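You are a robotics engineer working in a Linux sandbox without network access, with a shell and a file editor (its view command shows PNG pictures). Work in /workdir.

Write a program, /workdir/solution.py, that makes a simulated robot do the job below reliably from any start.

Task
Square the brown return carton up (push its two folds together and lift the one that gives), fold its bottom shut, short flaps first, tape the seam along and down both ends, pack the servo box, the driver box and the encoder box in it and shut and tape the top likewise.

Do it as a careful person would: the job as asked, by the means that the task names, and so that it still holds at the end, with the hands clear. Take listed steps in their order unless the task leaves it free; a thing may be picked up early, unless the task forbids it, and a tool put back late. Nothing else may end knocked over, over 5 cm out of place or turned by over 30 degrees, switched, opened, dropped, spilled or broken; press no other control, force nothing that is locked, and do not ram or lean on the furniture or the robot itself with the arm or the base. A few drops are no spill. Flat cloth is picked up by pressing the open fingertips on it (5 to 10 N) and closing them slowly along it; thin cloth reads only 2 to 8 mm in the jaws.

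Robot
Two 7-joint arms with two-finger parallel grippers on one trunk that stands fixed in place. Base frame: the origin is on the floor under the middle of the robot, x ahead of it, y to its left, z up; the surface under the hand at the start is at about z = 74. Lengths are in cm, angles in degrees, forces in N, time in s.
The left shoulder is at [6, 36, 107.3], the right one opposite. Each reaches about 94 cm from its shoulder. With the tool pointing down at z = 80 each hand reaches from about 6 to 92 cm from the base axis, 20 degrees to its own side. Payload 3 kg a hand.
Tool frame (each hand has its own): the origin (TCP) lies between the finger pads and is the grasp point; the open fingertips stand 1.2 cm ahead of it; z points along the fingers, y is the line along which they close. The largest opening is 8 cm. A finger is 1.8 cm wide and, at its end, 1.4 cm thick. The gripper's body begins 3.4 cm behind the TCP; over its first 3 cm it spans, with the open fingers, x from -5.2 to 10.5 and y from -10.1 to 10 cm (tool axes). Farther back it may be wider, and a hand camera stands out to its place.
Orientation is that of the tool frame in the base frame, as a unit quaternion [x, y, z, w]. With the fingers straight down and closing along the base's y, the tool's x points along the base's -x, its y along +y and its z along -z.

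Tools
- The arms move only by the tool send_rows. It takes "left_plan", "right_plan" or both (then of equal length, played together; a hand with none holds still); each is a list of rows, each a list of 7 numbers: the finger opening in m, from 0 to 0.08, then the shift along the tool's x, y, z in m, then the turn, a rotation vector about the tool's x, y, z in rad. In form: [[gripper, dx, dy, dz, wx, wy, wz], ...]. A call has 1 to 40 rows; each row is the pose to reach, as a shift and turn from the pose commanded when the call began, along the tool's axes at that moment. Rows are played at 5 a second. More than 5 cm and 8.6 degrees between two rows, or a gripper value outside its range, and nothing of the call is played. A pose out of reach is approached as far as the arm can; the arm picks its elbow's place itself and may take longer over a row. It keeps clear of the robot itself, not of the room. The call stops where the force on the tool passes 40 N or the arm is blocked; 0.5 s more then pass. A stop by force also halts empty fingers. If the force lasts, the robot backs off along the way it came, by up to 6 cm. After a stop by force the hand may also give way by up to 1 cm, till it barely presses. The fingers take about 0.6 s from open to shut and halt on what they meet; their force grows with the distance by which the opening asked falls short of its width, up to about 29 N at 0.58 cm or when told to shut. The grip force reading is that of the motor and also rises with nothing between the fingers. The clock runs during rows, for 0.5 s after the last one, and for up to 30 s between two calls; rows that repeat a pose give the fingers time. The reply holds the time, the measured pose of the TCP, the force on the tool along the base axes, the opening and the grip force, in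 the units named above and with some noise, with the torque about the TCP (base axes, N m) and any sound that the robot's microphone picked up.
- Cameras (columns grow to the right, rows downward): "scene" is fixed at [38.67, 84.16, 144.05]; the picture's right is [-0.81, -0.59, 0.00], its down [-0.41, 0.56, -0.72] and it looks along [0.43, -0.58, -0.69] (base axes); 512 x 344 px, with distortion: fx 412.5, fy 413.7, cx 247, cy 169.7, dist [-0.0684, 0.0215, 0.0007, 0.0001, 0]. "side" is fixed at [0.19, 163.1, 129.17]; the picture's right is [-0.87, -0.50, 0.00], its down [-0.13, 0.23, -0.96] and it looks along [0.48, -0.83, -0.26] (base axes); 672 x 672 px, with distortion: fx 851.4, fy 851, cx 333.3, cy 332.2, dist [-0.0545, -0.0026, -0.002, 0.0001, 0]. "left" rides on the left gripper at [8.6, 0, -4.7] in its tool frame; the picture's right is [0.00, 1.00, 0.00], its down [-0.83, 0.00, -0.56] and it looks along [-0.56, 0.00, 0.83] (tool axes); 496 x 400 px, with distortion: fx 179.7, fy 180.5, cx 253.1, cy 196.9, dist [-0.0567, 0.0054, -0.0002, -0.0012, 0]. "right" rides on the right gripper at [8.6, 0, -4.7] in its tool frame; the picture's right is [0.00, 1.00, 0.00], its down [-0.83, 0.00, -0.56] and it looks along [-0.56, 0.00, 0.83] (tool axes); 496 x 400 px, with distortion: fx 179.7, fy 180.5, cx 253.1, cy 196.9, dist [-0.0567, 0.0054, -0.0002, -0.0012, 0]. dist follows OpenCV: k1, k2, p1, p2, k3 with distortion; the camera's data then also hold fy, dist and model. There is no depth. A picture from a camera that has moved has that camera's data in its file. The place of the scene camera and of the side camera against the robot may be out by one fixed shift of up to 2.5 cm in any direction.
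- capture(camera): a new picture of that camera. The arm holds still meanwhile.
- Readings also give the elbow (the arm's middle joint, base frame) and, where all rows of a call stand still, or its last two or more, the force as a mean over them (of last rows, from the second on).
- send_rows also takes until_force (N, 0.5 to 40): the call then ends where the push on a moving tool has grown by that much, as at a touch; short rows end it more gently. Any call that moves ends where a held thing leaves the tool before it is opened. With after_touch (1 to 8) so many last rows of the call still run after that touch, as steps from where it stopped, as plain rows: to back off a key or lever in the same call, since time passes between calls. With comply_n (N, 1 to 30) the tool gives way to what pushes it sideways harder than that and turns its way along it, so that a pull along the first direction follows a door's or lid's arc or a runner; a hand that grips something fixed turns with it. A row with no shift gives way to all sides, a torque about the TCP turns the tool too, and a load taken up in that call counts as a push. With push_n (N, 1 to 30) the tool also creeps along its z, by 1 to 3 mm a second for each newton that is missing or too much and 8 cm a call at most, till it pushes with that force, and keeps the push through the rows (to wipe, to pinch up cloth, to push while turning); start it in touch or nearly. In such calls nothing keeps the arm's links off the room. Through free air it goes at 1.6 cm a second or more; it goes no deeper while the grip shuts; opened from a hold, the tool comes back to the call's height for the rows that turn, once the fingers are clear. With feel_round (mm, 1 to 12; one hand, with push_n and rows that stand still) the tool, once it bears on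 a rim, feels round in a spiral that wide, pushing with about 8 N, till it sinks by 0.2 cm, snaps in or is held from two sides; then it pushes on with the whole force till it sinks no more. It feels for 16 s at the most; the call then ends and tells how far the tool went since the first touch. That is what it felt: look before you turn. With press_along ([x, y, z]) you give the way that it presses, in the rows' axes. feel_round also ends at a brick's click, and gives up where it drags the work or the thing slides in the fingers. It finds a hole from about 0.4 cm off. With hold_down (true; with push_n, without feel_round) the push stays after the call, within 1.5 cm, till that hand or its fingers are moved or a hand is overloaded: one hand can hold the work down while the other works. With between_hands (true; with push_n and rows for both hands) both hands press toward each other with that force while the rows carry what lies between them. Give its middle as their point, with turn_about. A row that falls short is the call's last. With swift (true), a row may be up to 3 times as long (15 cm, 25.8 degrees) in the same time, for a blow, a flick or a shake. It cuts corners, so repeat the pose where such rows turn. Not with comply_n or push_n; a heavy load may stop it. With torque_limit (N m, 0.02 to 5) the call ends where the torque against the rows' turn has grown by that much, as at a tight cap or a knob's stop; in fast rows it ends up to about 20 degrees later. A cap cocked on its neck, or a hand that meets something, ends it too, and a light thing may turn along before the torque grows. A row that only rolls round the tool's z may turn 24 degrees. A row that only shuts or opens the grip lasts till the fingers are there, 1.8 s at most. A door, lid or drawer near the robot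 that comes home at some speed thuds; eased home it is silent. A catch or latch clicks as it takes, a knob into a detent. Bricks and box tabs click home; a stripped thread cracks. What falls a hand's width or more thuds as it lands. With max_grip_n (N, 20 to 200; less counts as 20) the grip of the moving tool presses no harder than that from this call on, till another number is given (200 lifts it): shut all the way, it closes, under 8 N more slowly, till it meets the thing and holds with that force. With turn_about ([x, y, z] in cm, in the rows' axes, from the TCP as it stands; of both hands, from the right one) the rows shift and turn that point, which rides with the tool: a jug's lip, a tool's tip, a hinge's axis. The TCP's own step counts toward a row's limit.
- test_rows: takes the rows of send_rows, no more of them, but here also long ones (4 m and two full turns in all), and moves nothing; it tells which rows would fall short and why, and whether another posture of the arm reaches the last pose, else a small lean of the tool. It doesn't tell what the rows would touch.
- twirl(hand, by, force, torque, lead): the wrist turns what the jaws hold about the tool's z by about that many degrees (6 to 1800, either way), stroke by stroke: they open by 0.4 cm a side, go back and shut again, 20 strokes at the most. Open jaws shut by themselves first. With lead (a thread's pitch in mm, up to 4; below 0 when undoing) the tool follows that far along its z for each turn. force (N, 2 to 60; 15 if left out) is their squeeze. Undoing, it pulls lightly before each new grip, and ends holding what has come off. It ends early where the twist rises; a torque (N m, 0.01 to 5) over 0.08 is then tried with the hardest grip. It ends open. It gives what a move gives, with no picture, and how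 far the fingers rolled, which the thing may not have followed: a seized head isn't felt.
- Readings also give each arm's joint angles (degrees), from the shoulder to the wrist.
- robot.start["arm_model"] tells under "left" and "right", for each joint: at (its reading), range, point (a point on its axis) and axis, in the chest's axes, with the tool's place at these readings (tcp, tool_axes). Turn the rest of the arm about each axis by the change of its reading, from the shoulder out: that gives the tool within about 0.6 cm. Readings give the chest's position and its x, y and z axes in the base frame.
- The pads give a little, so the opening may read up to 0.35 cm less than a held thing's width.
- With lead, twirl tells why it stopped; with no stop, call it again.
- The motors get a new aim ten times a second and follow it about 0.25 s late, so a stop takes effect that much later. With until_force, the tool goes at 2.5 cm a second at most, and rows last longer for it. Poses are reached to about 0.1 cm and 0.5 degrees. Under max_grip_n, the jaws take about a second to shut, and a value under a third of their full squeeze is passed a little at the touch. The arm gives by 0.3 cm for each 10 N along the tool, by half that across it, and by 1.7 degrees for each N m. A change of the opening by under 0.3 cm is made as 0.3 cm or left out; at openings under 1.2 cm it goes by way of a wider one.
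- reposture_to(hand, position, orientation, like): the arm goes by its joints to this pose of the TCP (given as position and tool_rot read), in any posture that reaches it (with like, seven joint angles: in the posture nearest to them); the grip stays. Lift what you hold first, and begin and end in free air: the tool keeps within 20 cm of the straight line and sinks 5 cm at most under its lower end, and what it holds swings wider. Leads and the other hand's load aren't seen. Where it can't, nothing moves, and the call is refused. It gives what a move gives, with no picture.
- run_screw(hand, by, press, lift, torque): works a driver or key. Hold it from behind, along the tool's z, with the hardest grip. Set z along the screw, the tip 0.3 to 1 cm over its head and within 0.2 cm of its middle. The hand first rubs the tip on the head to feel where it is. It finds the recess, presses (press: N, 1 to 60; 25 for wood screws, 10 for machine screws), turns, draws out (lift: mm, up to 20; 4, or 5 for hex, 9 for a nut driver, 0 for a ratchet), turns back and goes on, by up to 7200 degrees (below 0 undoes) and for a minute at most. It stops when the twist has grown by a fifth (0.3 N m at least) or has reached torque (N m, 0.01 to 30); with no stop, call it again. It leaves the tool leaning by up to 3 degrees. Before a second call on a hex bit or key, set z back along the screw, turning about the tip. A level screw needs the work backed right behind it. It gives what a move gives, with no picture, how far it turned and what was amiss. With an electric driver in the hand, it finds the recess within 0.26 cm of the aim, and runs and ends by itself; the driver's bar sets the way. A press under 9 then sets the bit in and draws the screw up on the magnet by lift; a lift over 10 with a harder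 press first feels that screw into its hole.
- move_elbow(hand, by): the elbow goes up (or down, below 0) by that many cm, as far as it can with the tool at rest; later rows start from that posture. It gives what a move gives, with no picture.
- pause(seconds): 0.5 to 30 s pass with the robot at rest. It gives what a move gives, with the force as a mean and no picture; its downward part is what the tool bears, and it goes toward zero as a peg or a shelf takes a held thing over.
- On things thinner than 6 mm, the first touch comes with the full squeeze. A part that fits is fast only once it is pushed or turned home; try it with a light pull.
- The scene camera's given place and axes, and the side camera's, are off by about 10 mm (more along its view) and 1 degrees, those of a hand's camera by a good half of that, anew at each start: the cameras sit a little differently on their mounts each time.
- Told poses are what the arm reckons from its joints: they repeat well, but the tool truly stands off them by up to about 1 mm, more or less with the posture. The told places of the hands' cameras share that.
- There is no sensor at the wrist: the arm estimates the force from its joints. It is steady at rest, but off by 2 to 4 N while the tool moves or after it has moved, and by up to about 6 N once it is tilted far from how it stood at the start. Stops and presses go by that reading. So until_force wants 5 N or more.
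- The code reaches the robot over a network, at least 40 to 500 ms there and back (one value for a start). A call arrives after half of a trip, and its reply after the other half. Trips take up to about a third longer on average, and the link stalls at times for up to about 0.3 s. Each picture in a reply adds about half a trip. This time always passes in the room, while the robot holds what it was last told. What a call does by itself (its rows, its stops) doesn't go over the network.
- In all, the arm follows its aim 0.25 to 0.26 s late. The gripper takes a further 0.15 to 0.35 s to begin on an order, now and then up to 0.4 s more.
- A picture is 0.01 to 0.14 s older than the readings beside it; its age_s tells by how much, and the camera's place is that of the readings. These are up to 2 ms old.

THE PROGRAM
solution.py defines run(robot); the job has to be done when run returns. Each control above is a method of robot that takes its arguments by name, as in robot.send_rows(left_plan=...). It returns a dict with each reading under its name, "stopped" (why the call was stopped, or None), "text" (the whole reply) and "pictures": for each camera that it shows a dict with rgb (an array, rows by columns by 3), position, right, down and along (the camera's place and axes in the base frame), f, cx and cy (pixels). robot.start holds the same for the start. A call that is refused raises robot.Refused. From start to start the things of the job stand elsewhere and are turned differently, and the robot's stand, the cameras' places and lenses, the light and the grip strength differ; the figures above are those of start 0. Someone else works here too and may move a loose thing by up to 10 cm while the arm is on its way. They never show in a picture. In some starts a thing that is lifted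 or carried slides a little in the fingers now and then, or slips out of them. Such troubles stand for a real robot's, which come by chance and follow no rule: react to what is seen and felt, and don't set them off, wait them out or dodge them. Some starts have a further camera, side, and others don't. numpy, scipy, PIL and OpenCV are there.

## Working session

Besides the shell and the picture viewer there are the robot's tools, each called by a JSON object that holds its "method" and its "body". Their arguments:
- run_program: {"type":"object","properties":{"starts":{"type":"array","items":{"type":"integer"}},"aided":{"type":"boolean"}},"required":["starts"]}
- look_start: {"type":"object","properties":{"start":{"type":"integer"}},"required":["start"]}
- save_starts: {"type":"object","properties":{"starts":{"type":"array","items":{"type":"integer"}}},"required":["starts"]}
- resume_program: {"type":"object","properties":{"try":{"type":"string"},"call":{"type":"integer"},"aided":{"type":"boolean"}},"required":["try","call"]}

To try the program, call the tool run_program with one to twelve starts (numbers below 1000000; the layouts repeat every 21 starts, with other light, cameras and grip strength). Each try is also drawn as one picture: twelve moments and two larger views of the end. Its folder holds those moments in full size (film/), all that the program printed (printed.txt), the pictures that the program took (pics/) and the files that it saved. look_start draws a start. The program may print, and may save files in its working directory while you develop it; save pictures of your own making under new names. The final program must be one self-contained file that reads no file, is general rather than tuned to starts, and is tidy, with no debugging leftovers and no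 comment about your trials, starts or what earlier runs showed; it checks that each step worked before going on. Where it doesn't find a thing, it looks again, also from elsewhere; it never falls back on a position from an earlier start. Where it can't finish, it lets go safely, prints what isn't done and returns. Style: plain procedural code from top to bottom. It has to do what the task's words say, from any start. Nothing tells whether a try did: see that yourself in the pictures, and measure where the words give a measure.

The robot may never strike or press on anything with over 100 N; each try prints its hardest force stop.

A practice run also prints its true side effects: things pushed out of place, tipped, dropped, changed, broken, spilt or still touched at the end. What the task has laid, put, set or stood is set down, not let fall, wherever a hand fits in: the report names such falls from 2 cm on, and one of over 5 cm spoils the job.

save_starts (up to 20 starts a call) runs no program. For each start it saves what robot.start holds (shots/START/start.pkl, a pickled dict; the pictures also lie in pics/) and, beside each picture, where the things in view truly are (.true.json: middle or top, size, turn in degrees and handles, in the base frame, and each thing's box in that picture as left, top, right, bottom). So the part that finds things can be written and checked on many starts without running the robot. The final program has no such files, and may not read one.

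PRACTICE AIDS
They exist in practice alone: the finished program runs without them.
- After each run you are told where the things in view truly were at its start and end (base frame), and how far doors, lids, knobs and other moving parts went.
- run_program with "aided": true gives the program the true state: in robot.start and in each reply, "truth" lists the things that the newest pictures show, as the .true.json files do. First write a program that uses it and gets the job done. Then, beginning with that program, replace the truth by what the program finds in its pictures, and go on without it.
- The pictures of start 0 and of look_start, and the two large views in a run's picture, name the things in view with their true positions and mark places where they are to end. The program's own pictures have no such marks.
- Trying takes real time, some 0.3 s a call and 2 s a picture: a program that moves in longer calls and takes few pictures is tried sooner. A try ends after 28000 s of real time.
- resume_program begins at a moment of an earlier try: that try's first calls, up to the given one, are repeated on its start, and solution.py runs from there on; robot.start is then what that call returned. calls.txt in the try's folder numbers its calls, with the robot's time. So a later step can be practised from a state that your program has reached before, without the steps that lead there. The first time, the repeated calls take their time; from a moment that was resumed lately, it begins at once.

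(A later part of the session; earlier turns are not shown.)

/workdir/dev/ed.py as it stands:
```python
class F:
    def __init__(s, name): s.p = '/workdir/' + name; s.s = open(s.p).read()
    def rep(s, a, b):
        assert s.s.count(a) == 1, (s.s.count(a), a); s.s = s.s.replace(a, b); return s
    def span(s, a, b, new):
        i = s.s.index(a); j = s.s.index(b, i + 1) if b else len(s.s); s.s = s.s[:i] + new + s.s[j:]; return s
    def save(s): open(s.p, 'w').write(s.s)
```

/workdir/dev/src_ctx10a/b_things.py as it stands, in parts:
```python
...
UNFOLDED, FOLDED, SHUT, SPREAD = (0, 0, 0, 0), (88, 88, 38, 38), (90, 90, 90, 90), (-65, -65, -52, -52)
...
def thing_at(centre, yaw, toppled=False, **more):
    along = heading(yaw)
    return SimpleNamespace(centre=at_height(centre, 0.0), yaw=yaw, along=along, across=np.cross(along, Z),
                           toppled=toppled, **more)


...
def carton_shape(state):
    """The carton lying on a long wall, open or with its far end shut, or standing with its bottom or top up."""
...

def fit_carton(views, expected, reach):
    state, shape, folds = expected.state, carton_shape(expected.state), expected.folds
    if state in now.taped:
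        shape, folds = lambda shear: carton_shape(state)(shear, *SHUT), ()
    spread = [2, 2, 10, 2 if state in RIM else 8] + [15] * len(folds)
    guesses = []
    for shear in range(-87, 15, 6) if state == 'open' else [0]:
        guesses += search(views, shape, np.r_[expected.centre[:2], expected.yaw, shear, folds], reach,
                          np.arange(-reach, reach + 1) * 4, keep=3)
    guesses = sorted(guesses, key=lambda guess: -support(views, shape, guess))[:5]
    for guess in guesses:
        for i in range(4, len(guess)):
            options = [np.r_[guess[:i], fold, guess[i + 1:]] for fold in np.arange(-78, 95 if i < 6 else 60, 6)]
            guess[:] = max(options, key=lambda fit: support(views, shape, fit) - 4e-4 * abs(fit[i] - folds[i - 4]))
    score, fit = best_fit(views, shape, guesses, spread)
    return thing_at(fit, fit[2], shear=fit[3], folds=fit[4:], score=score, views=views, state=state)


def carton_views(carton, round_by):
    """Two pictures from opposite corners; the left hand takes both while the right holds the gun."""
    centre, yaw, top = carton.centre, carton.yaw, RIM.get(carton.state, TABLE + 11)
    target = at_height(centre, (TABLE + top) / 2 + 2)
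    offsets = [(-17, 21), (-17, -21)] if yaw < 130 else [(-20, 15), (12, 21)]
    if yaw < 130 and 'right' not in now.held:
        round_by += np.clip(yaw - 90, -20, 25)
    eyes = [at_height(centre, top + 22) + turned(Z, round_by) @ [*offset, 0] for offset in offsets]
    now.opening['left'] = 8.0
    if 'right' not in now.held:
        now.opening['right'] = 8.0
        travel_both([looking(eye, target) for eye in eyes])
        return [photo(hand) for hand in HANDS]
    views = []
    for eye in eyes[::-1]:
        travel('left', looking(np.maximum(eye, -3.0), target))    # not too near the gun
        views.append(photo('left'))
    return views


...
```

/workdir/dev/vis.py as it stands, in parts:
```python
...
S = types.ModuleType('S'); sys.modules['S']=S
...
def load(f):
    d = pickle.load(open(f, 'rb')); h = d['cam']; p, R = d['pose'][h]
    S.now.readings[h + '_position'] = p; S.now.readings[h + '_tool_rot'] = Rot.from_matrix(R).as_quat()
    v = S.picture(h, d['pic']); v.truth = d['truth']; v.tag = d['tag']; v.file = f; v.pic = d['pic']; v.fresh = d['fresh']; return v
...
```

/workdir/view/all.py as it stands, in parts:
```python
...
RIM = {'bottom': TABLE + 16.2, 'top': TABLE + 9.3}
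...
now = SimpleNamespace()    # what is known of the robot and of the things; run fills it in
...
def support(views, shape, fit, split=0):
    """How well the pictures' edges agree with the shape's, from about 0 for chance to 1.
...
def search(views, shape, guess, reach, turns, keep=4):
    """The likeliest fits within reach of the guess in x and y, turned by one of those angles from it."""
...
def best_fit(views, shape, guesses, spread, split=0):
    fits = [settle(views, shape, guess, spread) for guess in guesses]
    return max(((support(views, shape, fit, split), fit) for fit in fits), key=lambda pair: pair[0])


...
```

```bash
cd /workdir && cat > /tmp/e.py <<'EOF'
exec(open('/workdir/dev/ed.py').read())
F('src/b_things.py').span("def fit_carton(", "def carton_views(", '''def fit_carton(views, expected, reach):
    """The carton in that state, within reach of where it is expected, with its shear and the folds of its flaps."""
    def refolded(fit):
        for i in range(4, len(fit)):
            options = [np.r_[fit[:i], fold, fit[i + 1:]] for fold in np.arange(-78, 95 if i < 6 else 60, 6)]
            fit = max(options, key=lambda fit: support(views, shape, fit) - 4e-4 * abs(fit[i] - folds[i - 4]))
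        return fit

    state, shape, folds = expected.state, carton_shape(expected.state), expected.folds
    if state in now.taped:
        shape, folds = lambda shear: carton_shape(state)(shear, *SHUT), ()
    spread = [2, 2, 10, 2 if state in RIM else 8] + [15] * len(folds)
    fits = []
    for shear in range(-87, 15, 6) if state == 'open' else [0]:
        fits += search(views, shape, np.r_[expected.centre[:2], expected.yaw, shear, folds], reach,
                       np.arange(-reach, reach + 1) * 4, keep=3)
    fits = sorted(fits, key=lambda fit: -support(views, shape, fit))[:5]
    for _ in range(2):
        score, fit = best_fit(views, shape, map(refolded, fits), spread)
        fits = [fit]
    return thing_at(fit, fit[2], shear=fit[3], folds=fit[4:], score=score, views=views, state=state)


''').save()
EOF
python3 /tmp/e.py; cat > /tmp/o.py <<'EOF'
exec(open('/workdir/dev/vis.py').read())
from multiprocessing import Pool
def one(d):
    out = []
    for f in sorted(glob.glob(d + '/fit_*.pkl')):
        F = pickle.load(open(f, 'rb'))
        if len(F['folds']) != 4 or F['folds'][0] not in (92, 58): continue
        fs = [glob.glob(d + '/look_%03d_*' % k)[0] for k in F['looks']]
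        S.now.mount.update(pickle.load(open(fs[0], 'rb'))['mount']); vs = [load(x) for x in fs]
        c = S.fit_carton(vs, S.thing_at(*F['expected'], state=F['state'], folds=F['folds']), 5)
        out.append('%s %s s%.2f %s true %.0f' % (d[-3:], F['state'][0], c.score, c.folds.round().astype(int), vs[0].truth['brown return carton left %s flap' % F['state']]['now']))
    return ' | '.join(out)
with Pool(2) as p: print('\n'.join(p.map(one, sorted(glob.glob('runs/083_*')))))
EOF
time python3 /tmp/o.py
```

```text
127 b s0.52 [86 87  7 -4] true 94 | 127 b s0.49 [86 87  7 -4] true 95 | 127 t s0.64 [ 59  69 -52 -53] true 58
128 b s0.58 [ 90 120   3  -3] true 95 | 128 t s0.66 [ 54  64 -52 -53] true 60
129 b s0.53 [83 87  6 -3] true 94 | 129 t s0.66 [ 59  72 -49 -53] true 58
130 b s0.58 [85 83  2 -4] true 95 | 130 t s0.76 [ 58  65 -51 -51] true 59
131 b s0.51 [ 86 112   3  -4] true 97 | 131 b s0.47 [86 85  4 -4] true 99 | 131 t s0.60 [ 60  63 -53 -53] true 59
132 b s0.56 [ 85 110   3  -3] true 99 | 132 t s0.68 [ 58  70 -50 -53] true 58
133 b s0.57 [ 87 112   4  -3] true 97 | 133 t s0.69 [ 55  63 -48 -52] true 58
134 b s0.56 [ 83 116   2  -3] true 95 | 134 t s0.72 [ 58  65 -48 -52] true 59
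135 b s0.54 [ 86 113   1  -3] true 97 | 135 t s0.69 [ 58  61 -50 -52] true 59
136 b s0.55 [89 94  4 -3] true 97 | 136 t s0.64 [ 59  63 -47 -55] true 58
137 b s0.56 [ 86 115   3  -2] true 98 | 137 t s0.70 [ 58  61 -51 -52] true 59
138 b s0.58 [84 84  3 -2] true 95 | 138 t s0.76 [ 59  68 -49 -54] true 59
real	1m7.663s
user	2m10.759s
sys	0m0.270s
```

```bash
cd /workdir && dev/go 0 99 - 4 && rm -rf dev/src_ctx10a && cp -r src dev/src_ctx10a; df -h /workdir | tail -1; du -sh runs
```

```text
/dev/vda        252G  7.7G   74G  10% /
6.2G	runs
```

{"method": "run_program", "body": {"starts": [139,140,141,142,143,144,145,146,147,148,154,155], "aided": true}}

```text
start 139: the program ran to its end; ended at 411 s after 166 calls; force stops 0; side effects: pk gun is still touched; picture: runs/084_start139/film.png
truly, at the start (base frame, cm): brown return carton middle [72.4, 36.8, 74.2], turned -90.0 degrees; servo box middle [77.0, 56.5, 76.1], turned 119.0 degrees; brown return carton inside top [68.4, 36.7, 81.3], turned -90.0 degrees; driver box middle [72.5, 72.7, 75.5], turned 87.0 degrees; encoder box middle [76.8, -21.0, 75.7], turned -41.0 degrees; red tape gun middle [78.9, 4.1, 76.9], turned 2.0 degrees; brown return carton right bottom flap middle [64.7, 19.7, 74.4], turned to -0.0 degrees (shut 90.0, open 0.0); brown return carton back bottom flap middle [64.3, 22.7, 75.1], turned to 0.0 degrees (shut 90.0, open 0.0); brown return carton back wall middle [72.4, 22.8, 75.1], turned to 178.0 degrees (shut 90.0, open 0.0); brown return carton left bottom flap middle [64.6, 39.7, 74.8], turned to 0.0 degrees (shut 90.0, open 0.0); brown return carton back top flap middle [80.6, 22.8, 75.1], turned to 0.0 degrees (shut 90.0, open 0.0); brown return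 carton front bottom flap middle [64.2, 36.7, 74.2], turned to 0.0 degrees (shut 90.0, open 0.0); brown return carton left wall middle [72.3, 39.8, 74.8], turned to 2.0 degrees (shut 90.0, open 0.0)
truly, at the end (base frame, cm): brown return carton middle [67.5, -8.4, 85.6], turned -5.0 degrees; servo box middle [77.0, 56.5, 76.1], turned 119.0 degrees; brown return carton inside top [68.0, -1.3, 89.6], turned -5.0 degrees; driver box middle [72.5, 72.7, 75.5], turned 87.0 degrees; encoder box middle [76.8, -21.0, 75.7], turned -41.0 degrees; red tape gun middle [91.1, -15.2, 83.6], turned 0.0 degrees; brown return carton left bottom flap middle [61.4, -0.7, 89.4], turned to 96.7 degrees (shut 90.0, open 0.0); brown return carton back bottom flap middle [68.3, 3.3, 92.7], turned to 46.0 degrees (shut 90.0, open 0.0); brown return carton front bottom flap middle [67.7, -5.9, 92.6], turned to 47.0 degrees (shut 90.0, open 0.0); brown return carton left wall middle [57.8, -0.4, 85.6], turned to 90.5 degrees (shut 90.0, open 0.0); brown return carton back wall middle [68.5, 5.9, 85.6], turned to 89.5 degrees (shut 90.0, open 0.0); brown return carton right bottom flap middle [74.6, -1.9, 89.6], turned to 92.5 degrees (shut 90.0, open 0.0); brown return carton right top flap middle [78.0, -2.1, 77.9], turned to 1.4 degrees (shut 90.0, open 0.0); brown return carton left top flap middle [57.8, -0.4, 77.9], turned to 0.0 degrees (shut 90.0, open 0.0); brown return carton front top flap middle [67.5, -7.9, 77.5], turned to 8.7 degrees (shut 90.0, open 0.0); brown return carton back top flap middle [68.5, 6.0, 77.5], turned to -0.9 degrees (shut 90.0, open 0.0)
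truly, parts that move: brown return carton right bottom flap turns from 90 (shut) to 0 (open) degrees: -0 at the start, -0 to 153.9 on the way, 92.5 at the end; brown return carton back bottom flap turns from 90 (shut) to 0 (open) degrees: 0 at the start, 0 to 84.3 on the way, 46 at the end; brown return carton back wall turns from 90 (shut) to 0 (open) degrees: 178 at the start, 45 to 178 on the way, 89.5 at the end; brown return carton left bottom flap turns from 90 (shut) to 0 (open) degrees: 0 at the start, 0 to 160.7 on the way, 96.7 at the end; brown return carton back top flap turns from 90 (shut) to 0 (open) degrees: 0 at the start, -1.8 to 2.6 on the way, -0.9 at the end; brown return carton front bottom flap turns from 90 (shut) to 0 (open) degrees: 0 at the start, 0 to 81.8 on the way, 47 at the end; brown return carton left wall turns from 90 (shut) to 0 (open) degrees: 2 at the start, 2 to 135 on the way, 90.5 at the end; brown return carton left top flap turns from 90 (shut) to 0 (open) degrees: 0 at the start, 0 to 0 on the way, 0 at the end
While 8: 133 the tape gun has been moved
While 8: 144 the tape gun has been moved
While 8: 164 the left hand fell short of its place
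While 8: the left hand fell short of its place
While 8: the left hand fell short of its place

start 140: the program ran to its end; ended at 560 s after 256 calls; force stops 0; side effects: pk gun is still touched; picture: runs/084_start140/film.png
truly, at the start (base frame, cm): brown return carton middle [74.4, 26.5, 74.2], turned -102.0 degrees; servo box middle [82.9, 61.6, 76.1], turned 24.0 degrees; brown return carton inside top [70.6, 27.2, 81.3], turned -102.0 degrees; driver box middle [77.2, 45.1, 75.5], turned 27.0 degrees; encoder box middle [81.8, -26.1, 75.7], turned -163.0 degrees; brown return carton right bottom flap middle [63.4, 11.4, 74.4], turned to -0.0 degrees (shut 90.0, open 0.0); brown return carton back bottom flap middle [63.6, 14.4, 75.1], turned to 0.0 degrees (shut 90.0, open 0.0); brown return carton back wall middle [71.6, 12.7, 75.1], turned to 178.0 degrees (shut 90.0, open 0.0); red tape gun middle [83.2, -5.1, 76.9], turned -2.0 degrees; brown return carton back top flap middle [79.6, 11.1, 75.1], turned to 0.0 degrees (shut 90.0, open 0.0); brown return carton left bottom flap middle [67.5, 31.0, 74.8], turned to 0.0 degrees (shut 90.0, open 0.0); brown return carton front bottom flap middle [66.5, 28.1, 74.2], turned to 0.0 degrees (shut 90.0, open 0.0); brown return carton left wall middle [75.0, 29.4, 74.8], turned to 2.0 degrees (shut 90.0, open 0.0); brown return carton front top flap middle [82.4, 24.8, 74.2], turned to 0.0 degrees (shut 90.0, open 0.0)
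truly, at the end (base frame, cm): brown return carton middle [67.9, -8.9, 85.6], turned -5.0 degrees; servo box middle [82.9, 61.6, 76.1], turned 24.0 degrees; brown return carton inside top [68.5, -1.7, 89.6], turned -5.0 degrees; driver box middle [67.1, 58.0, 75.5], turned 0.0 degrees; encoder box middle [81.8, -26.1, 75.7], turned -163.0 degrees; red tape gun middle [90.4, -15.3, 83.5], turned 0.0 degrees; brown return carton back bottom flap middle [69.2, 1.9, 90.2], turned to 90.1 degrees (shut 90.0, open 0.0); brown return carton front bottom flap middle [68.2, -5.3, 90.2], turned to 90.1 degrees (shut 90.0, open 0.0); brown return carton left bottom flap middle [62.1, -1.2, 89.4], turned to 95.8 degrees (shut 90.0, open 0.0); brown return carton right bottom flap middle [75.3, -2.2, 89.6], turned to 93.5 degrees (shut 90.0, open 0.0); brown return carton left wall middle [58.5, -0.8, 85.6], turned to 88.3 degrees (shut 90.0, open 0.0); brown return carton back wall middle [69.5, 5.4, 85.6], turned to 91.7 degrees (shut 90.0, open 0.0); brown return carton right top flap middle [78.8, -2.6, 77.9], turned to 1.1 degrees (shut 90.0, open 0.0); brown return carton front top flap middle [67.9, -8.4, 77.5], turned to 6.6 degrees (shut 90.0, open 0.0); brown return carton left top flap middle [58.5, -0.8, 77.9], turned to 0.0 degrees (shut 90.0, open 0.0); brown return carton back top flap middle [69.5, 5.4, 77.5], turned to -0.2 degrees (shut 90.0, open 0.0)
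truly, parts that move: brown return carton right bottom flap turns from 90 (shut) to 0 (open) degrees: -0 at the start, -0 to 155.4 on the way, 93.5 at the end; brown return carton back bottom flap turns from 90 (shut) to 0 (open) degrees: 0 at the start, 0 to 90.1 on the way, 90.1 at the end; brown return carton back wall turns from 90 (shut) to 0 (open) degrees: 178 at the start, 45 to 178 on the way, 91.7 at the end; brown return carton back top flap turns from 90 (shut) to 0 (open) degrees: 0 at the start, -2.3 to 3.1 on the way, -0.2 at the end; brown return carton left bottom flap turns from 90 (shut) to 0 (open) degrees: 0 at the start, 0 to 159.2 on the way, 95.8 at the end; brown return carton front bottom flap turns from 90 (shut) to 0 (open) degrees: 0 at the start, 0 to 90.1 on the way, 90.1 at the end; brown return carton left wall turns from 90 (shut) to 0 (open) degrees: 2 at the start, 2 to 135 on the way, 88.3 at the end; brown return carton front top flap turns from 90 (shut) to 0 (open) degrees: 0 at the start, 0 to 19.3 on the way, 6.6 at the end
While 8: 201 the left hand fell short of its place
While 8: 216 the left hand fell short of its place
While 8: 240 the flaps were not felt
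END 8 RuntimeError('the left hand fell short of its place')

start 141: the program ran to its end; ended at 1011 s after 407 calls; force stops 0; side effects: pk gun is still touched; picture: runs/084_start141/film.png
truly, at the start (base frame, cm): brown return carton middle [72.3, 36.0, 74.2], turned -90.0 degrees; servo box middle [62.4, 60.4, 76.1], turned -167.0 degrees; brown return carton inside top [68.3, 36.0, 81.3], turned -90.0 degrees; driver box middle [81.2, 57.5, 75.5], turned 130.0 degrees; encoder box middle [63.4, -12.8, 75.7], turned -80.0 degrees; brown return carton right bottom flap middle [64.5, 19.0, 74.4], turned to -0.0 degrees (shut 90.0, open 0.0); brown return carton back bottom flap middle [64.2, 22.0, 75.1], turned to 0.0 degrees (shut 90.0, open 0.0); brown return carton left bottom flap middle [64.5, 39.0, 74.8], turned to 0.0 degrees (shut 90.0, open 0.0); brown return carton front bottom flap middle [64.2, 36.0, 74.2], turned to 0.0 degrees (shut 90.0, open 0.0); red tape gun middle [75.2, 2.4, 76.9], turned 2.0 degrees; brown return carton back wall middle [72.3, 22.0, 75.1], turned to 178.0 degrees (shut 90.0, open 0.0); brown return carton left wall middle [72.3, 39.0, 74.8], turned to 2.0 degrees (shut 90.0, open 0.0); brown return carton back top flap middle [80.4, 22.0, 75.1], turned to 0.0 degrees (shut 90.0, open 0.0)
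truly, at the end (base frame, cm): brown return carton middle [66.8, 4.8, 78.7], turned -14.0 degrees; servo box middle [59.1, -0.6, 76.8], turned 76.0 degrees; brown return carton inside top [65.1, -2.2, 74.8], turned -14.0 degrees; driver box middle [71.7, -3.3, 76.2], turned 75.0 degrees; encoder box middle [66.2, -1.8, 76.2], turned 77.0 degrees; red tape gun middle [90.4, -15.3, 83.5], turned 0.0 degrees; brown return carton left top flap middle [59.0, -0.5, 83.0], turned to 88.5 degrees (shut 90.0, open 0.0); brown return carton front top flap middle [66.1, 2.2, 85.7], turned to 48.6 degrees (shut 90.0, open 0.0); brown return carton back top flap middle [64.5, -6.7, 85.7], turned to 47.5 degrees (shut 90.0, open 0.0); brown return carton left wall middle [55.5, 0.2, 78.7], turned to 87.4 degrees (shut 90.0, open 0.0); brown return carton right top flap middle [71.7, -4.0, 83.0], turned to 88.5 degrees (shut 90.0, open 0.0); brown return carton back wall middle [63.9, -9.3, 78.7], turned to 92.6 degrees (shut 90.0, open 0.0); brown return carton right bottom flap middle [71.7, -4.0, 74.6], turned to 89.8 degrees (shut 90.0, open 0.0); brown return carton left bottom flap middle [59.0, -0.5, 74.6], turned to 89.8 degrees (shut 90.0, open 0.0); brown return carton front bottom flap middle [65.9, 1.3, 74.2], turned to 90.1 degrees (shut 90.0, open 0.0); brown return carton back bottom flap middle [64.8, -5.8, 74.2], turned to 90.1 degrees (shut 90.0, open 0.0)
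truly, parts that move: brown return carton right bottom flap turns from 90 (shut) to 0 (open) degrees: -0 at the start, -0 to 152.5 on the way, 89.8 at the end; brown return carton back bottom flap turns from 90 (shut) to 0 (open) degrees: 0 at the start, 0 to 90.4 on the way, 90.1 at the end; brown return carton left bottom flap turns from 90 (shut) to 0 (open) degrees: 0 at the start, 0 to 161.5 on the way, 89.8 at the end; brown return carton front bottom flap turns from 90 (shut) to 0 (open) degrees: 0 at the start, 0 to 90.4 on the way, 90.1 at the end; brown return carton back wall turns from 90 (shut) to 0 (open) degrees: 178 at the start, 45 to 178 on the way, 92.6 at the end; brown return carton left wall turns from 90 (shut) to 0 (open) degrees: 2 at the start, 2 to 135 on the way, 87.4 at the end; brown return carton back top flap turns from 90 (shut) to 0 (open) degrees: 0 at the start, -100 to 89.7 on the way, 47.5 at the end; brown return carton left top flap turns from 90 (shut) to 0 (open) degrees: 0 at the start, -138.3 to 122.9 on the way, 88.5 at the end
While 3: 32 stopped in row 4 (right hand): the held thing left the tool; the comma
While 16: 403 the left hand fell short of its place
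While 16: the left hand fell short of its place
While 16: the left hand fell short of its place
While 16: the left hand fell short of its place
While 16: the left hand fell short of its place

start 142: the program ran to its end; ended at 557 s after 242 calls; force stops 0; side effects: pk gun is still touched; picture: runs/084_start142/film.png
truly, at the start (base frame, cm): servo box middle [69.3, 50.1, 76.1], turned -92.0 degrees; brown return carton inside top [72.2, 32.0, 81.3], turned -121.0 degrees; driver box middle [85.1, 48.6, 75.5], turned -164.0 degrees; encoder box middle [64.6, -15.6, 75.7], turned -53.0 degrees; brown return carton right bottom flap middle [60.1, 19.5, 74.4], turned to -0.0 degrees (shut 90.0, open 0.0); brown return carton right wall middle [66.7, 15.5, 74.4], turned to 2.0 degrees (shut 90.0, open 0.0); brown return carton front bottom flap middle [68.6, 34.2, 74.2], turned to 0.0 degrees (shut 90.0, open 0.0); brown return carton back bottom flap middle [61.3, 22.3, 75.1], turned to 0.0 degrees (shut 90.0, open 0.0); brown return carton left bottom flap middle [70.5, 36.6, 74.8], turned to 0.0 degrees (shut 90.0, open 0.0); brown return carton back wall middle [68.3, 18.0, 75.1], turned to 178.0 degrees (shut 90.0, open 0.0); red tape gun middle [76.6, 0.0, 76.9], turned 2.0 degrees; brown return carton back top flap middle [75.2, 13.8, 75.1], turned to 0.0 degrees (shut 90.0, open 0.0); brown return carton left wall middle [77.1, 32.5, 74.8], turned to 2.0 degrees (shut 90.0, open 0.0)
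truly, at the end (base frame, cm): servo box middle [62.2, 58.0, 76.1], turned 0.0 degrees; brown return carton inside top [66.6, -1.5, 89.6], turned -2.0 degrees; driver box middle [85.1, 48.6, 75.5], turned -164.0 degrees; encoder box middle [60.2, -18.5, 75.7], turned -180.0 degrees; red tape gun middle [90.7, -15.3, 83.5], turned 0.0 degrees; brown return carton left bottom flap middle [60.2, -1.4, 89.5], turned to 94.8 degrees (shut 90.0, open 0.0); brown return carton back bottom flap middle [67.2, 2.1, 90.2], turned to 90.4 degrees (shut 90.0, open 0.0); brown return carton front bottom flap middle [66.5, -5.1, 90.2], turned to 90.5 degrees (shut 90.0, open 0.0); brown return carton right bottom flap middle [73.5, -1.7, 89.5], turned to 94.8 degrees (shut 90.0, open 0.0); brown return carton left wall middle [56.6, -1.1, 85.6], turned to 88.3 degrees (shut 90.0, open 0.0); brown return carton back wall middle [67.3, 5.6, 85.6], turned to 91.7 degrees (shut 90.0, open 0.0); brown return carton right wall middle [77.0, -1.9, 85.6], turned to 88.3 degrees (shut 90.0, open 0.0); brown return carton front top flap middle [66.4, -8.7, 77.5], turned to 0.9 degrees (shut 90.0, open 0.0); brown return carton left top flap middle [56.6, -1.1, 77.9], turned to 0.0 degrees (shut 90.0, open 0.0); brown return carton back top flap middle [67.3, 5.6, 77.5], turned to -0.1 degrees (shut 90.0, open 0.0)
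truly, parts that move: brown return carton right bottom flap turns from 90 (shut) to 0 (open) degrees: -0 at the start, -0 to 157.5 on the way, 94.8 at the end; brown return carton right wall turns from 90 (shut) to 0 (open) degrees: 2 at the start, 2 to 135 on the way, 88.3 at the end; brown return carton front bottom flap turns from 90 (shut) to 0 (open) degrees: 0 at the start, 0 to 90.6 on the way, 90.5 at the end; brown return carton back bottom flap turns from 90 (shut) to 0 (open) degrees: 0 at the start, 0 to 90.4 on the way, 90.4 at the end; brown return carton left bottom flap turns from 90 (shut) to 0 (open) degrees: 0 at the start, 0 to 156.9 on the way, 94.8 at the end; brown return carton back wall turns from 90 (shut) to 0 (open) degrees: 178 at the start, 45 to 178 on the way, 91.7 at the end; brown return carton back top flap turns from 90 (shut) to 0 (open) degrees: 0 at the start, -2.9 to 2.1 on the way, -0.1 at the end; brown return carton left wall turns from 90 (shut) to 0 (open) degrees: 2 at the start, 2 to 135 on the way, 88.3 at the end
While 8: 196 the left hand fell short of its place
While 8: 211 the left hand fell short of its place
While 8: 227 the left hand fell short of its place
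END 8 RuntimeError('the left hand fell short of its place')

start 143: the program ran to its end; ended at 506 s after 205 calls; force stops 0; side effects: pk gun is still touched; picture: runs/084_start143/film.png
truly, at the start (base frame, cm): brown return carton middle [70.8, 38.4, 74.2], turned -112.0 degrees; servo box middle [61.6, 70.7, 76.1], turned 102.0 degrees; brown return carton inside top [67.1, 39.9, 81.3], turned -112.0 degrees; driver box middle [83.3, 67.5, 75.5], turned 32.0 degrees; encoder box middle [63.0, -22.4, 75.7], turned -22.0 degrees; red tape gun middle [74.4, 5.4, 76.9], turned 3.0 degrees; brown return carton right wall middle [64.5, 22.6, 74.4], turned to 2.0 degrees (shut 90.0, open 0.0); brown return carton right bottom flap middle [57.3, 25.5, 74.4], turned to -0.0 degrees (shut 90.0, open 0.0); brown return carton right top flap middle [71.7, 19.8, 74.4], turned to -0.0 degrees (shut 90.0, open 0.0); brown return carton left bottom flap middle [64.7, 44.1, 74.8], turned to 0.0 degrees (shut 90.0, open 0.0); brown return carton back wall middle [65.6, 25.4, 75.1], turned to 178.0 degrees (shut 90.0, open 0.0); brown return carton front bottom flap middle [63.2, 41.4, 74.2], turned to 0.0 degrees (shut 90.0, open 0.0); brown return carton back bottom flap middle [58.1, 28.4, 75.1], turned to 0.0 degrees (shut 90.0, open 0.0); brown return carton back top flap middle [73.2, 22.4, 75.1], turned to 0.0 degrees (shut 90.0, open 0.0); brown return carton left wall middle [71.9, 41.2, 74.8], turned to 2.0 degrees (shut 90.0, open 0.0)
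truly, at the end (base frame, cm): brown return carton middle [66.1, -8.4, 85.6], turned -4.0 degrees; servo box middle [61.6, 70.7, 76.1], turned 102.0 degrees; brown return carton inside top [66.6, -1.3, 89.6], turned -4.0 degrees; driver box middle [83.3, 67.5, 75.5], turned 32.0 degrees; encoder box middle [63.0, -22.4, 75.7], turned -22.0 degrees; red tape gun middle [90.5, -15.2, 83.5], turned 0.0 degrees; brown return carton back bottom flap middle [67.1, 2.3, 90.2], turned to 90.5 degrees (shut 90.0, open 0.0); brown return carton left bottom flap middle [60.1, -0.9, 89.4], turned to 96.3 degrees (shut 90.0, open 0.0); brown return carton front bottom flap middle [66.4, -4.9, 90.2], turned to 90.6 degrees (shut 90.0, open 0.0); brown return carton right bottom flap middle [73.3, -1.7, 89.6], turned to 93.6 degrees (shut 90.0, open 0.0); brown return carton left wall middle [56.5, -0.6, 85.6], turned to 88.9 degrees (shut 90.0, open 0.0); brown return carton back wall middle [67.3, 5.9, 85.6], turned to 91.1 degrees (shut 90.0, open 0.0); brown return carton right top flap middle [76.9, -1.9, 77.9], turned to -0.0 degrees (shut 90.0, open 0.0); brown return carton front top flap middle [66.1, -8.4, 77.5], turned to 0.4 degrees (shut 90.0, open 0.0); brown return carton left top flap middle [56.5, -0.6, 77.9], turned to 0.0 degrees (shut 90.0, open 0.0); brown return carton back top flap middle [67.3, 5.9, 77.5], turned to -0.3 degrees (shut 90.0, open 0.0)
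truly, parts that move: brown return carton right wall turns from 90 (shut) to 0 (open) degrees: 2 at the start, 2 to 135 on the way, 88.9 at the end; brown return carton right bottom flap turns from 90 (shut) to 0 (open) degrees: -0 at the start, -0 to 154.6 on the way, 93.6 at the end; brown return carton right top flap turns from 90 (shut) to 0 (open) degrees: -0 at the start, -0 to -0 on the way, -0 at the end; brown return carton left bottom flap turns from 90 (shut) to 0 (open) degrees: 0 at the start, 0 to 159.9 on the way, 96.3 at the end; brown return carton back wall turns from 90 (shut) to 0 (open) degrees: 178 at the start, 45 to 178 on the way, 91.1 at the end; brown return carton front bottom flap turns from 90 (shut) to 0 (open) degrees: 0 at the start, 0 to 90.7 on the way, 90.6 at the end; brown return carton back bottom flap turns from 90 (shut) to 0 (open) degrees: 0 at the start, 0 to 90.5 on the way, 90.5 at the end; brown return carton back top flap turns from 90 (shut) to 0 (open) degrees: 0 at the start, -3.7 to 2.4 on the way, -0.3 at the end
While 8: 164 the left hand fell short of its place
While 8: 176 the left hand fell short of its place
While 8: the left hand fell short of its place
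While 8: 193 the left hand fell short of its place
END 8 RuntimeError('the left hand fell short of its place')

start 144: the program ran to its end; ended at 944 s after 377 calls; force stops 0; side effects: pk gun is still touched; picture: runs/084_start144/film.png
truly, at the start (base frame, cm): brown return carton middle [72.3, 36.0, 74.2], turned -90.0 degrees; servo box middle [71.1, 73.2, 76.1], turned -125.0 degrees; brown return carton inside top [68.3, 36.0, 81.3], turned -90.0 degrees; driver box middle [70.1, 57.4, 75.5], turned 20.0 degrees; encoder box middle [64.6, -15.7, 75.7], turned -48.0 degrees; brown return carton right bottom flap middle [64.6, 19.0, 74.4], turned to -0.0 degrees (shut 90.0, open 0.0); brown return carton back bottom flap middle [64.2, 22.0, 75.1], turned to 0.0 degrees (shut 90.0, open 0.0); red tape gun middle [75.2, 2.4, 76.9], turned 2.0 degrees; brown return carton back wall middle [72.3, 22.0, 75.1], turned to 178.0 degrees (shut 90.0, open 0.0); brown return carton left bottom flap middle [64.6, 39.0, 74.8], turned to 0.0 degrees (shut 90.0, open 0.0); brown return carton front bottom flap middle [64.2, 36.0, 74.2], turned to 0.0 degrees (shut 90.0, open 0.0)
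truly, at the end (base frame, cm): brown return carton middle [66.5, 3.5, 78.7], turned -19.0 degrees; servo box middle [58.2, -1.0, 76.8], turned -109.0 degrees; driver box middle [70.5, -4.9, 76.2], turned -109.0 degrees; encoder box middle [65.5, -2.8, 76.2], turned 71.0 degrees; red tape gun middle [90.4, -15.3, 83.6], turned 0.0 degrees; brown return carton front top flap middle [65.8, 1.2, 86.0], turned to 41.7 degrees (shut 90.0, open 0.0); brown return carton left top flap middle [58.3, -1.1, 83.0], turned to 88.3 degrees (shut 90.0, open 0.0); brown return carton back top flap middle [63.2, -7.9, 85.8], turned to 44.6 degrees (shut 90.0, open 0.0); brown return carton left wall middle [54.8, -0.1, 78.7], turned to 87.6 degrees (shut 90.0, open 0.0); brown return carton right top flap middle [70.7, -5.7, 83.0], turned to 88.4 degrees (shut 90.0, open 0.0); brown return carton back wall middle [62.4, -10.3, 78.7], turned to 92.4 degrees (shut 90.0, open 0.0); brown return carton right bottom flap middle [70.7, -5.7, 74.5], turned to 89.7 degrees (shut 90.0, open 0.0); brown return carton left bottom flap middle [58.3, -1.1, 74.5], turned to 89.7 degrees (shut 90.0, open 0.0); brown return carton front bottom flap middle [65.4, 0.1, 74.2], turned to 90.1 degrees (shut 90.0, open 0.0); brown return carton back bottom flap middle [63.6, -6.9, 74.2], turned to 90.1 degrees (shut 90.0, open 0.0)
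truly, parts that move: brown return carton right bottom flap turns from 90 (shut) to 0 (open) degrees: -0 at the start, -0 to 155.2 on the way, 89.7 at the end; brown return carton back bottom flap turns from 90 (shut) to 0 (open) degrees: 0 at the start, 0 to 90.4 on the way, 90.1 at the end; brown return carton back wall turns from 90 (shut) to 0 (open) degrees: 178 at the start, 45 to 178 on the way, 92.4 at the end; brown return carton left bottom flap turns from 90 (shut) to 0 (open) degrees: 0 at the start, 0 to 163.1 on the way, 89.7 at the end; brown return carton front bottom flap turns from 90 (shut) to 0 (open) degrees: 0 at the start, 0 to 90.3 on the way, 90.1 at the end; brown return carton left wall turns from 90 (shut) to 0 (open) degrees: 2 at the start, 2 to 135 on the way, 87.6 at the end; brown return carton left top flap turns from 90 (shut) to 0 (open) degrees: 0 at the start, -136.9 to 123 on the way, 88.3 at the end; brown return carton front top flap turns from 90 (shut) to 0 (open) degrees: 0 at the start, -98 to 84 on the way, 41.7 at the end
While 13: 283 stopped in row 8 (left hand): the held thing left the tool; the comman
While 16: 373 the left hand fell short of its place
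While 16: the left hand fell short of its place
While 16: the left hand fell short of its place
While 16: the left hand fell short of its place
While 16: the left hand fell short of its place

start 145: the program ran to its end; ended at 951 s after 355 calls; force stops 0; side effects: pk gun is still touched; picture: runs/084_start145/film.png
truly, at the start (base frame, cm): servo box middle [61.9, 66.1, 76.1], turned -133.0 degrees; brown return carton inside top [62.0, 33.1, 81.3], turned -72.0 degrees; driver box middle [83.2, 45.6, 75.5], turned -131.0 degrees; encoder box middle [65.7, -16.8, 75.7], turned 45.0 degrees; brown return carton left bottom flap middle [57.4, 34.8, 74.8], turned to 0.0 degrees (shut 90.0, open 0.0); brown return carton front bottom flap middle [58.0, 31.8, 74.2], turned to 0.0 degrees (shut 90.0, open 0.0); brown return carton left wall middle [64.8, 37.2, 74.8], turned to 2.0 degrees (shut 90.0, open 0.0); brown return carton back bottom flap middle [62.3, 18.5, 75.1], turned to 0.0 degrees (shut 90.0, open 0.0); brown return carton right bottom flap middle [63.6, 15.8, 74.4], turned to -0.0 degrees (shut 90.0, open 0.0); brown return carton left top flap middle [72.2, 39.6, 74.8], turned to 0.0 degrees (shut 90.0, open 0.0); brown return carton front top flap middle [73.5, 36.9, 74.2], turned to 0.0 degrees (shut 90.0, open 0.0); brown return carton back wall middle [70.1, 21.0, 75.1], turned to 178.0 degrees (shut 90.0, open 0.0)
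truly, at the end (base frame, cm): brown return carton middle [66.6, 4.4, 78.7], turned -14.0 degrees; servo box middle [59.1, -0.6, 76.8], turned -104.0 degrees; brown return carton inside top [64.9, -2.6, 74.8], turned -14.0 degrees; driver box middle [71.4, -3.7, 76.2], turned -105.0 degrees; encoder box middle [66.2, -2.3, 76.3], turned -104.0 degrees; red tape gun middle [90.4, -15.1, 83.7], turned 0.0 degrees; brown return carton left top flap middle [58.8, -0.9, 83.0], turned to 88.4 degrees (shut 90.0, open 0.0); brown return carton front top flap middle [66.0, 2.0, 85.9], turned to 44.4 degrees (shut 90.0, open 0.0); brown return carton back top flap middle [64.4, -7.3, 85.8], turned to 44.7 degrees (shut 90.0, open 0.0); brown return carton right wall middle [75.1, -5.1, 78.7], turned to 87.4 degrees (shut 90.0, open 0.0); brown return carton left wall middle [55.3, -0.2, 78.7], turned to 87.4 degrees (shut 90.0, open 0.0); brown return carton right top flap middle [71.6, -4.4, 83.0], turned to 88.4 degrees (shut 90.0, open 0.0); brown return carton back wall middle [63.8, -9.7, 78.7], turned to 92.6 degrees (shut 90.0, open 0.0); brown return carton right bottom flap middle [71.6, -4.4, 74.6], turned to 89.8 degrees (shut 90.0, open 0.0); brown return carton left bottom flap middle [58.8, -0.9, 74.6], turned to 89.8 degrees (shut 90.0, open 0.0); brown return carton front bottom flap middle [65.8, 0.9, 74.2], turned to 90.2 degrees (shut 90.0, open 0.0)
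truly, parts that move: brown return carton left bottom flap turns from 90 (shut) to 0 (open) degrees: 0 at the start, 0 to 161.9 on the way, 89.8 at the end; brown return carton front bottom flap turns from 90 (shut) to 0 (open) degrees: 0 at the start, 0 to 90.5 on the way, 90.2 at the end; brown return carton left wall turns from 90 (shut) to 0 (open) degrees: 2 at the start, 2 to 135 on the way, 87.4 at the end; brown return carton back bottom flap turns from 90 (shut) to 0 (open) degrees: 0 at the start, 0 to 90.4 on the way, 90.2 at the end; brown return carton right bottom flap turns from 90 (shut) to 0 (open) degrees: -0 at the start, -0 to 152.9 on the way, 89.8 at the end; brown return carton left top flap turns from 90 (shut) to 0 (open) degrees: 0 at the start, -138.3 to 122.9 on the way, 88.4 at the end; brown return carton front top flap turns from 90 (shut) to 0 (open) degrees: 0 at the start, -97.3 to 86.2 on the way, 44.4 at the end; brown return carton back wall turns from 90 (shut) to 0 (open) degrees: 178 at the start, 45 to 178 on the way, 92.6 at the end
While 16: 351 the left hand fell short of its place
While 16: the left hand fell short of its place
While 16: the left hand fell short of its place
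While 16: the left hand fell short of its place
While 16: the left hand fell short of its place

start 146: the program ran to its end; ended at 519 s after 210 calls; force stops 0; side effects: pk gun is still touched; picture: runs/084_start146/film.png
truly, at the start (base frame, cm): brown return carton middle [76.1, 34.1, 74.2], turned 141.0 degrees; servo box middle [76.7, 67.6, 76.1], turned 133.0 degrees; brown return carton inside top [78.6, 37.2, 81.3], turned 141.0 degrees; driver box middle [62.9, 64.1, 75.5], turned -41.0 degrees; encoder box middle [61.4, -13.4, 75.7], turned -143.0 degrees; brown return carton right top flap middle [58.0, 38.8, 74.4], turned to -0.0 degrees (shut 90.0, open 0.0); brown return carton right wall middle [62.9, 44.8, 74.4], turned to 2.0 degrees (shut 90.0, open 0.0); brown return carton back top flap middle [60.1, 36.6, 75.1], turned to 0.0 degrees (shut 90.0, open 0.0); brown return carton back wall middle [65.3, 42.9, 75.1], turned to 178.0 degrees (shut 90.0, open 0.0); brown return carton right bottom flap middle [67.8, 50.8, 74.4], turned to -0.0 degrees (shut 90.0, open 0.0); brown return carton back bottom flap middle [70.4, 49.2, 75.1], turned to 0.0 degrees (shut 90.0, open 0.0)
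truly, at the end (base frame, cm): brown return carton middle [65.5, -8.8, 85.6], turned -6.0 degrees; servo box middle [76.7, 67.6, 76.1], turned 133.0 degrees; brown return carton inside top [66.2, -1.6, 89.6], turned -6.0 degrees; driver box middle [62.9, 64.1, 75.5], turned -41.0 degrees; encoder box middle [60.1, -18.5, 75.7], turned -180.0 degrees; red tape gun middle [90.4, -15.2, 83.5], turned 0.0 degrees; brown return carton left bottom flap middle [59.9, -1.1, 89.4], turned to 96.7 degrees (shut 90.0, open 0.0); brown return carton back bottom flap middle [67.1, 1.9, 90.2], turned to 90.5 degrees (shut 90.0, open 0.0); brown return carton front bottom flap middle [65.9, -5.2, 90.2], turned to 90.4 degrees (shut 90.0, open 0.0); brown return carton left wall middle [56.4, -0.7, 85.6], turned to 87.8 degrees (shut 90.0, open 0.0); brown return carton back wall middle [67.4, 5.5, 85.6], turned to 92.2 degrees (shut 90.0, open 0.0); brown return carton right top flap middle [76.6, -2.7, 77.9], turned to -0.0 degrees (shut 90.0, open 0.0); brown return carton front top flap middle [65.5, -8.7, 77.5], turned to 0.7 degrees (shut 90.0, open 0.0); brown return carton left top flap middle [56.4, -0.7, 77.9], turned to 0.0 degrees (shut 90.0, open 0.0); brown return carton back top flap middle [67.4, 5.5, 77.5], turned to -0.1 degrees (shut 90.0, open 0.0)
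truly, parts that move: brown return carton right top flap turns from 90 (shut) to 0 (open) degrees: -0 at the start, -0 to -0 on the way, -0 at the end; brown return carton right wall turns from 90 (shut) to 0 (open) degrees: 2 at the start, 2 to 135 on the way, 87.8 at the end; brown return carton back top flap turns from 90 (shut) to 0 (open) degrees: 0 at the start, -2 to 2.8 on the way, -0.1 at the end; brown return carton back wall turns from 90 (shut) to 0 (open) degrees: 178 at the start, 45 to 178 on the way, 92.2 at the end; brown return carton right bottom flap turns from 90 (shut) to 0 (open) degrees: -0 at the start, -0 to 157.8 on the way, 95.1 at the end; brown return carton back bottom flap turns from 90 (shut) to 0 (open) degrees: 0 at the start, 0 to 90.5 on the way, 90.5 at the end; brown return carton front top flap turns from 90 (shut) to 0 (open) degrees: 0 at the start, 0 to 9.7 on the way, 0.7 at the end; brown return carton left wall turns from 90 (shut) to 0 (open) degrees: 2 at the start, 2 to 135 on the way, 87.8 at the end
While 8: 206 the left hand fell short of its place
While 8: the left hand fell short of its place
While 8: the left hand fell short of its place
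While 8: the left hand fell short of its place
While 8: the left hand fell short of its place

start 147: the program ran to its end; ended at 593 s after 234 calls; force stops 0; side effects: pk gun is still touched; picture: runs/084_start147/film.png
truly, at the start (base frame, cm): servo box middle [73.6, 58.6, 76.1], turned 101.0 degrees; brown return carton inside top [68.8, 29.3, 81.3], turned -94.0 degrees; driver box middle [85.3, 44.8, 75.5], turned 25.0 degrees; encoder box middle [78.9, -17.8, 75.7], turned -143.0 degrees; brown return carton left bottom flap middle [65.3, 32.6, 74.8], turned to 0.0 degrees (shut 90.0, open 0.0); brown return carton front bottom flap middle [64.7, 29.6, 74.2], turned to 0.0 degrees (shut 90.0, open 0.0); brown return carton right bottom flap middle [63.8, 12.6, 74.4], turned to -0.0 degrees (shut 90.0, open 0.0); brown return carton back bottom flap middle [63.7, 15.7, 75.1], turned to 0.0 degrees (shut 90.0, open 0.0)
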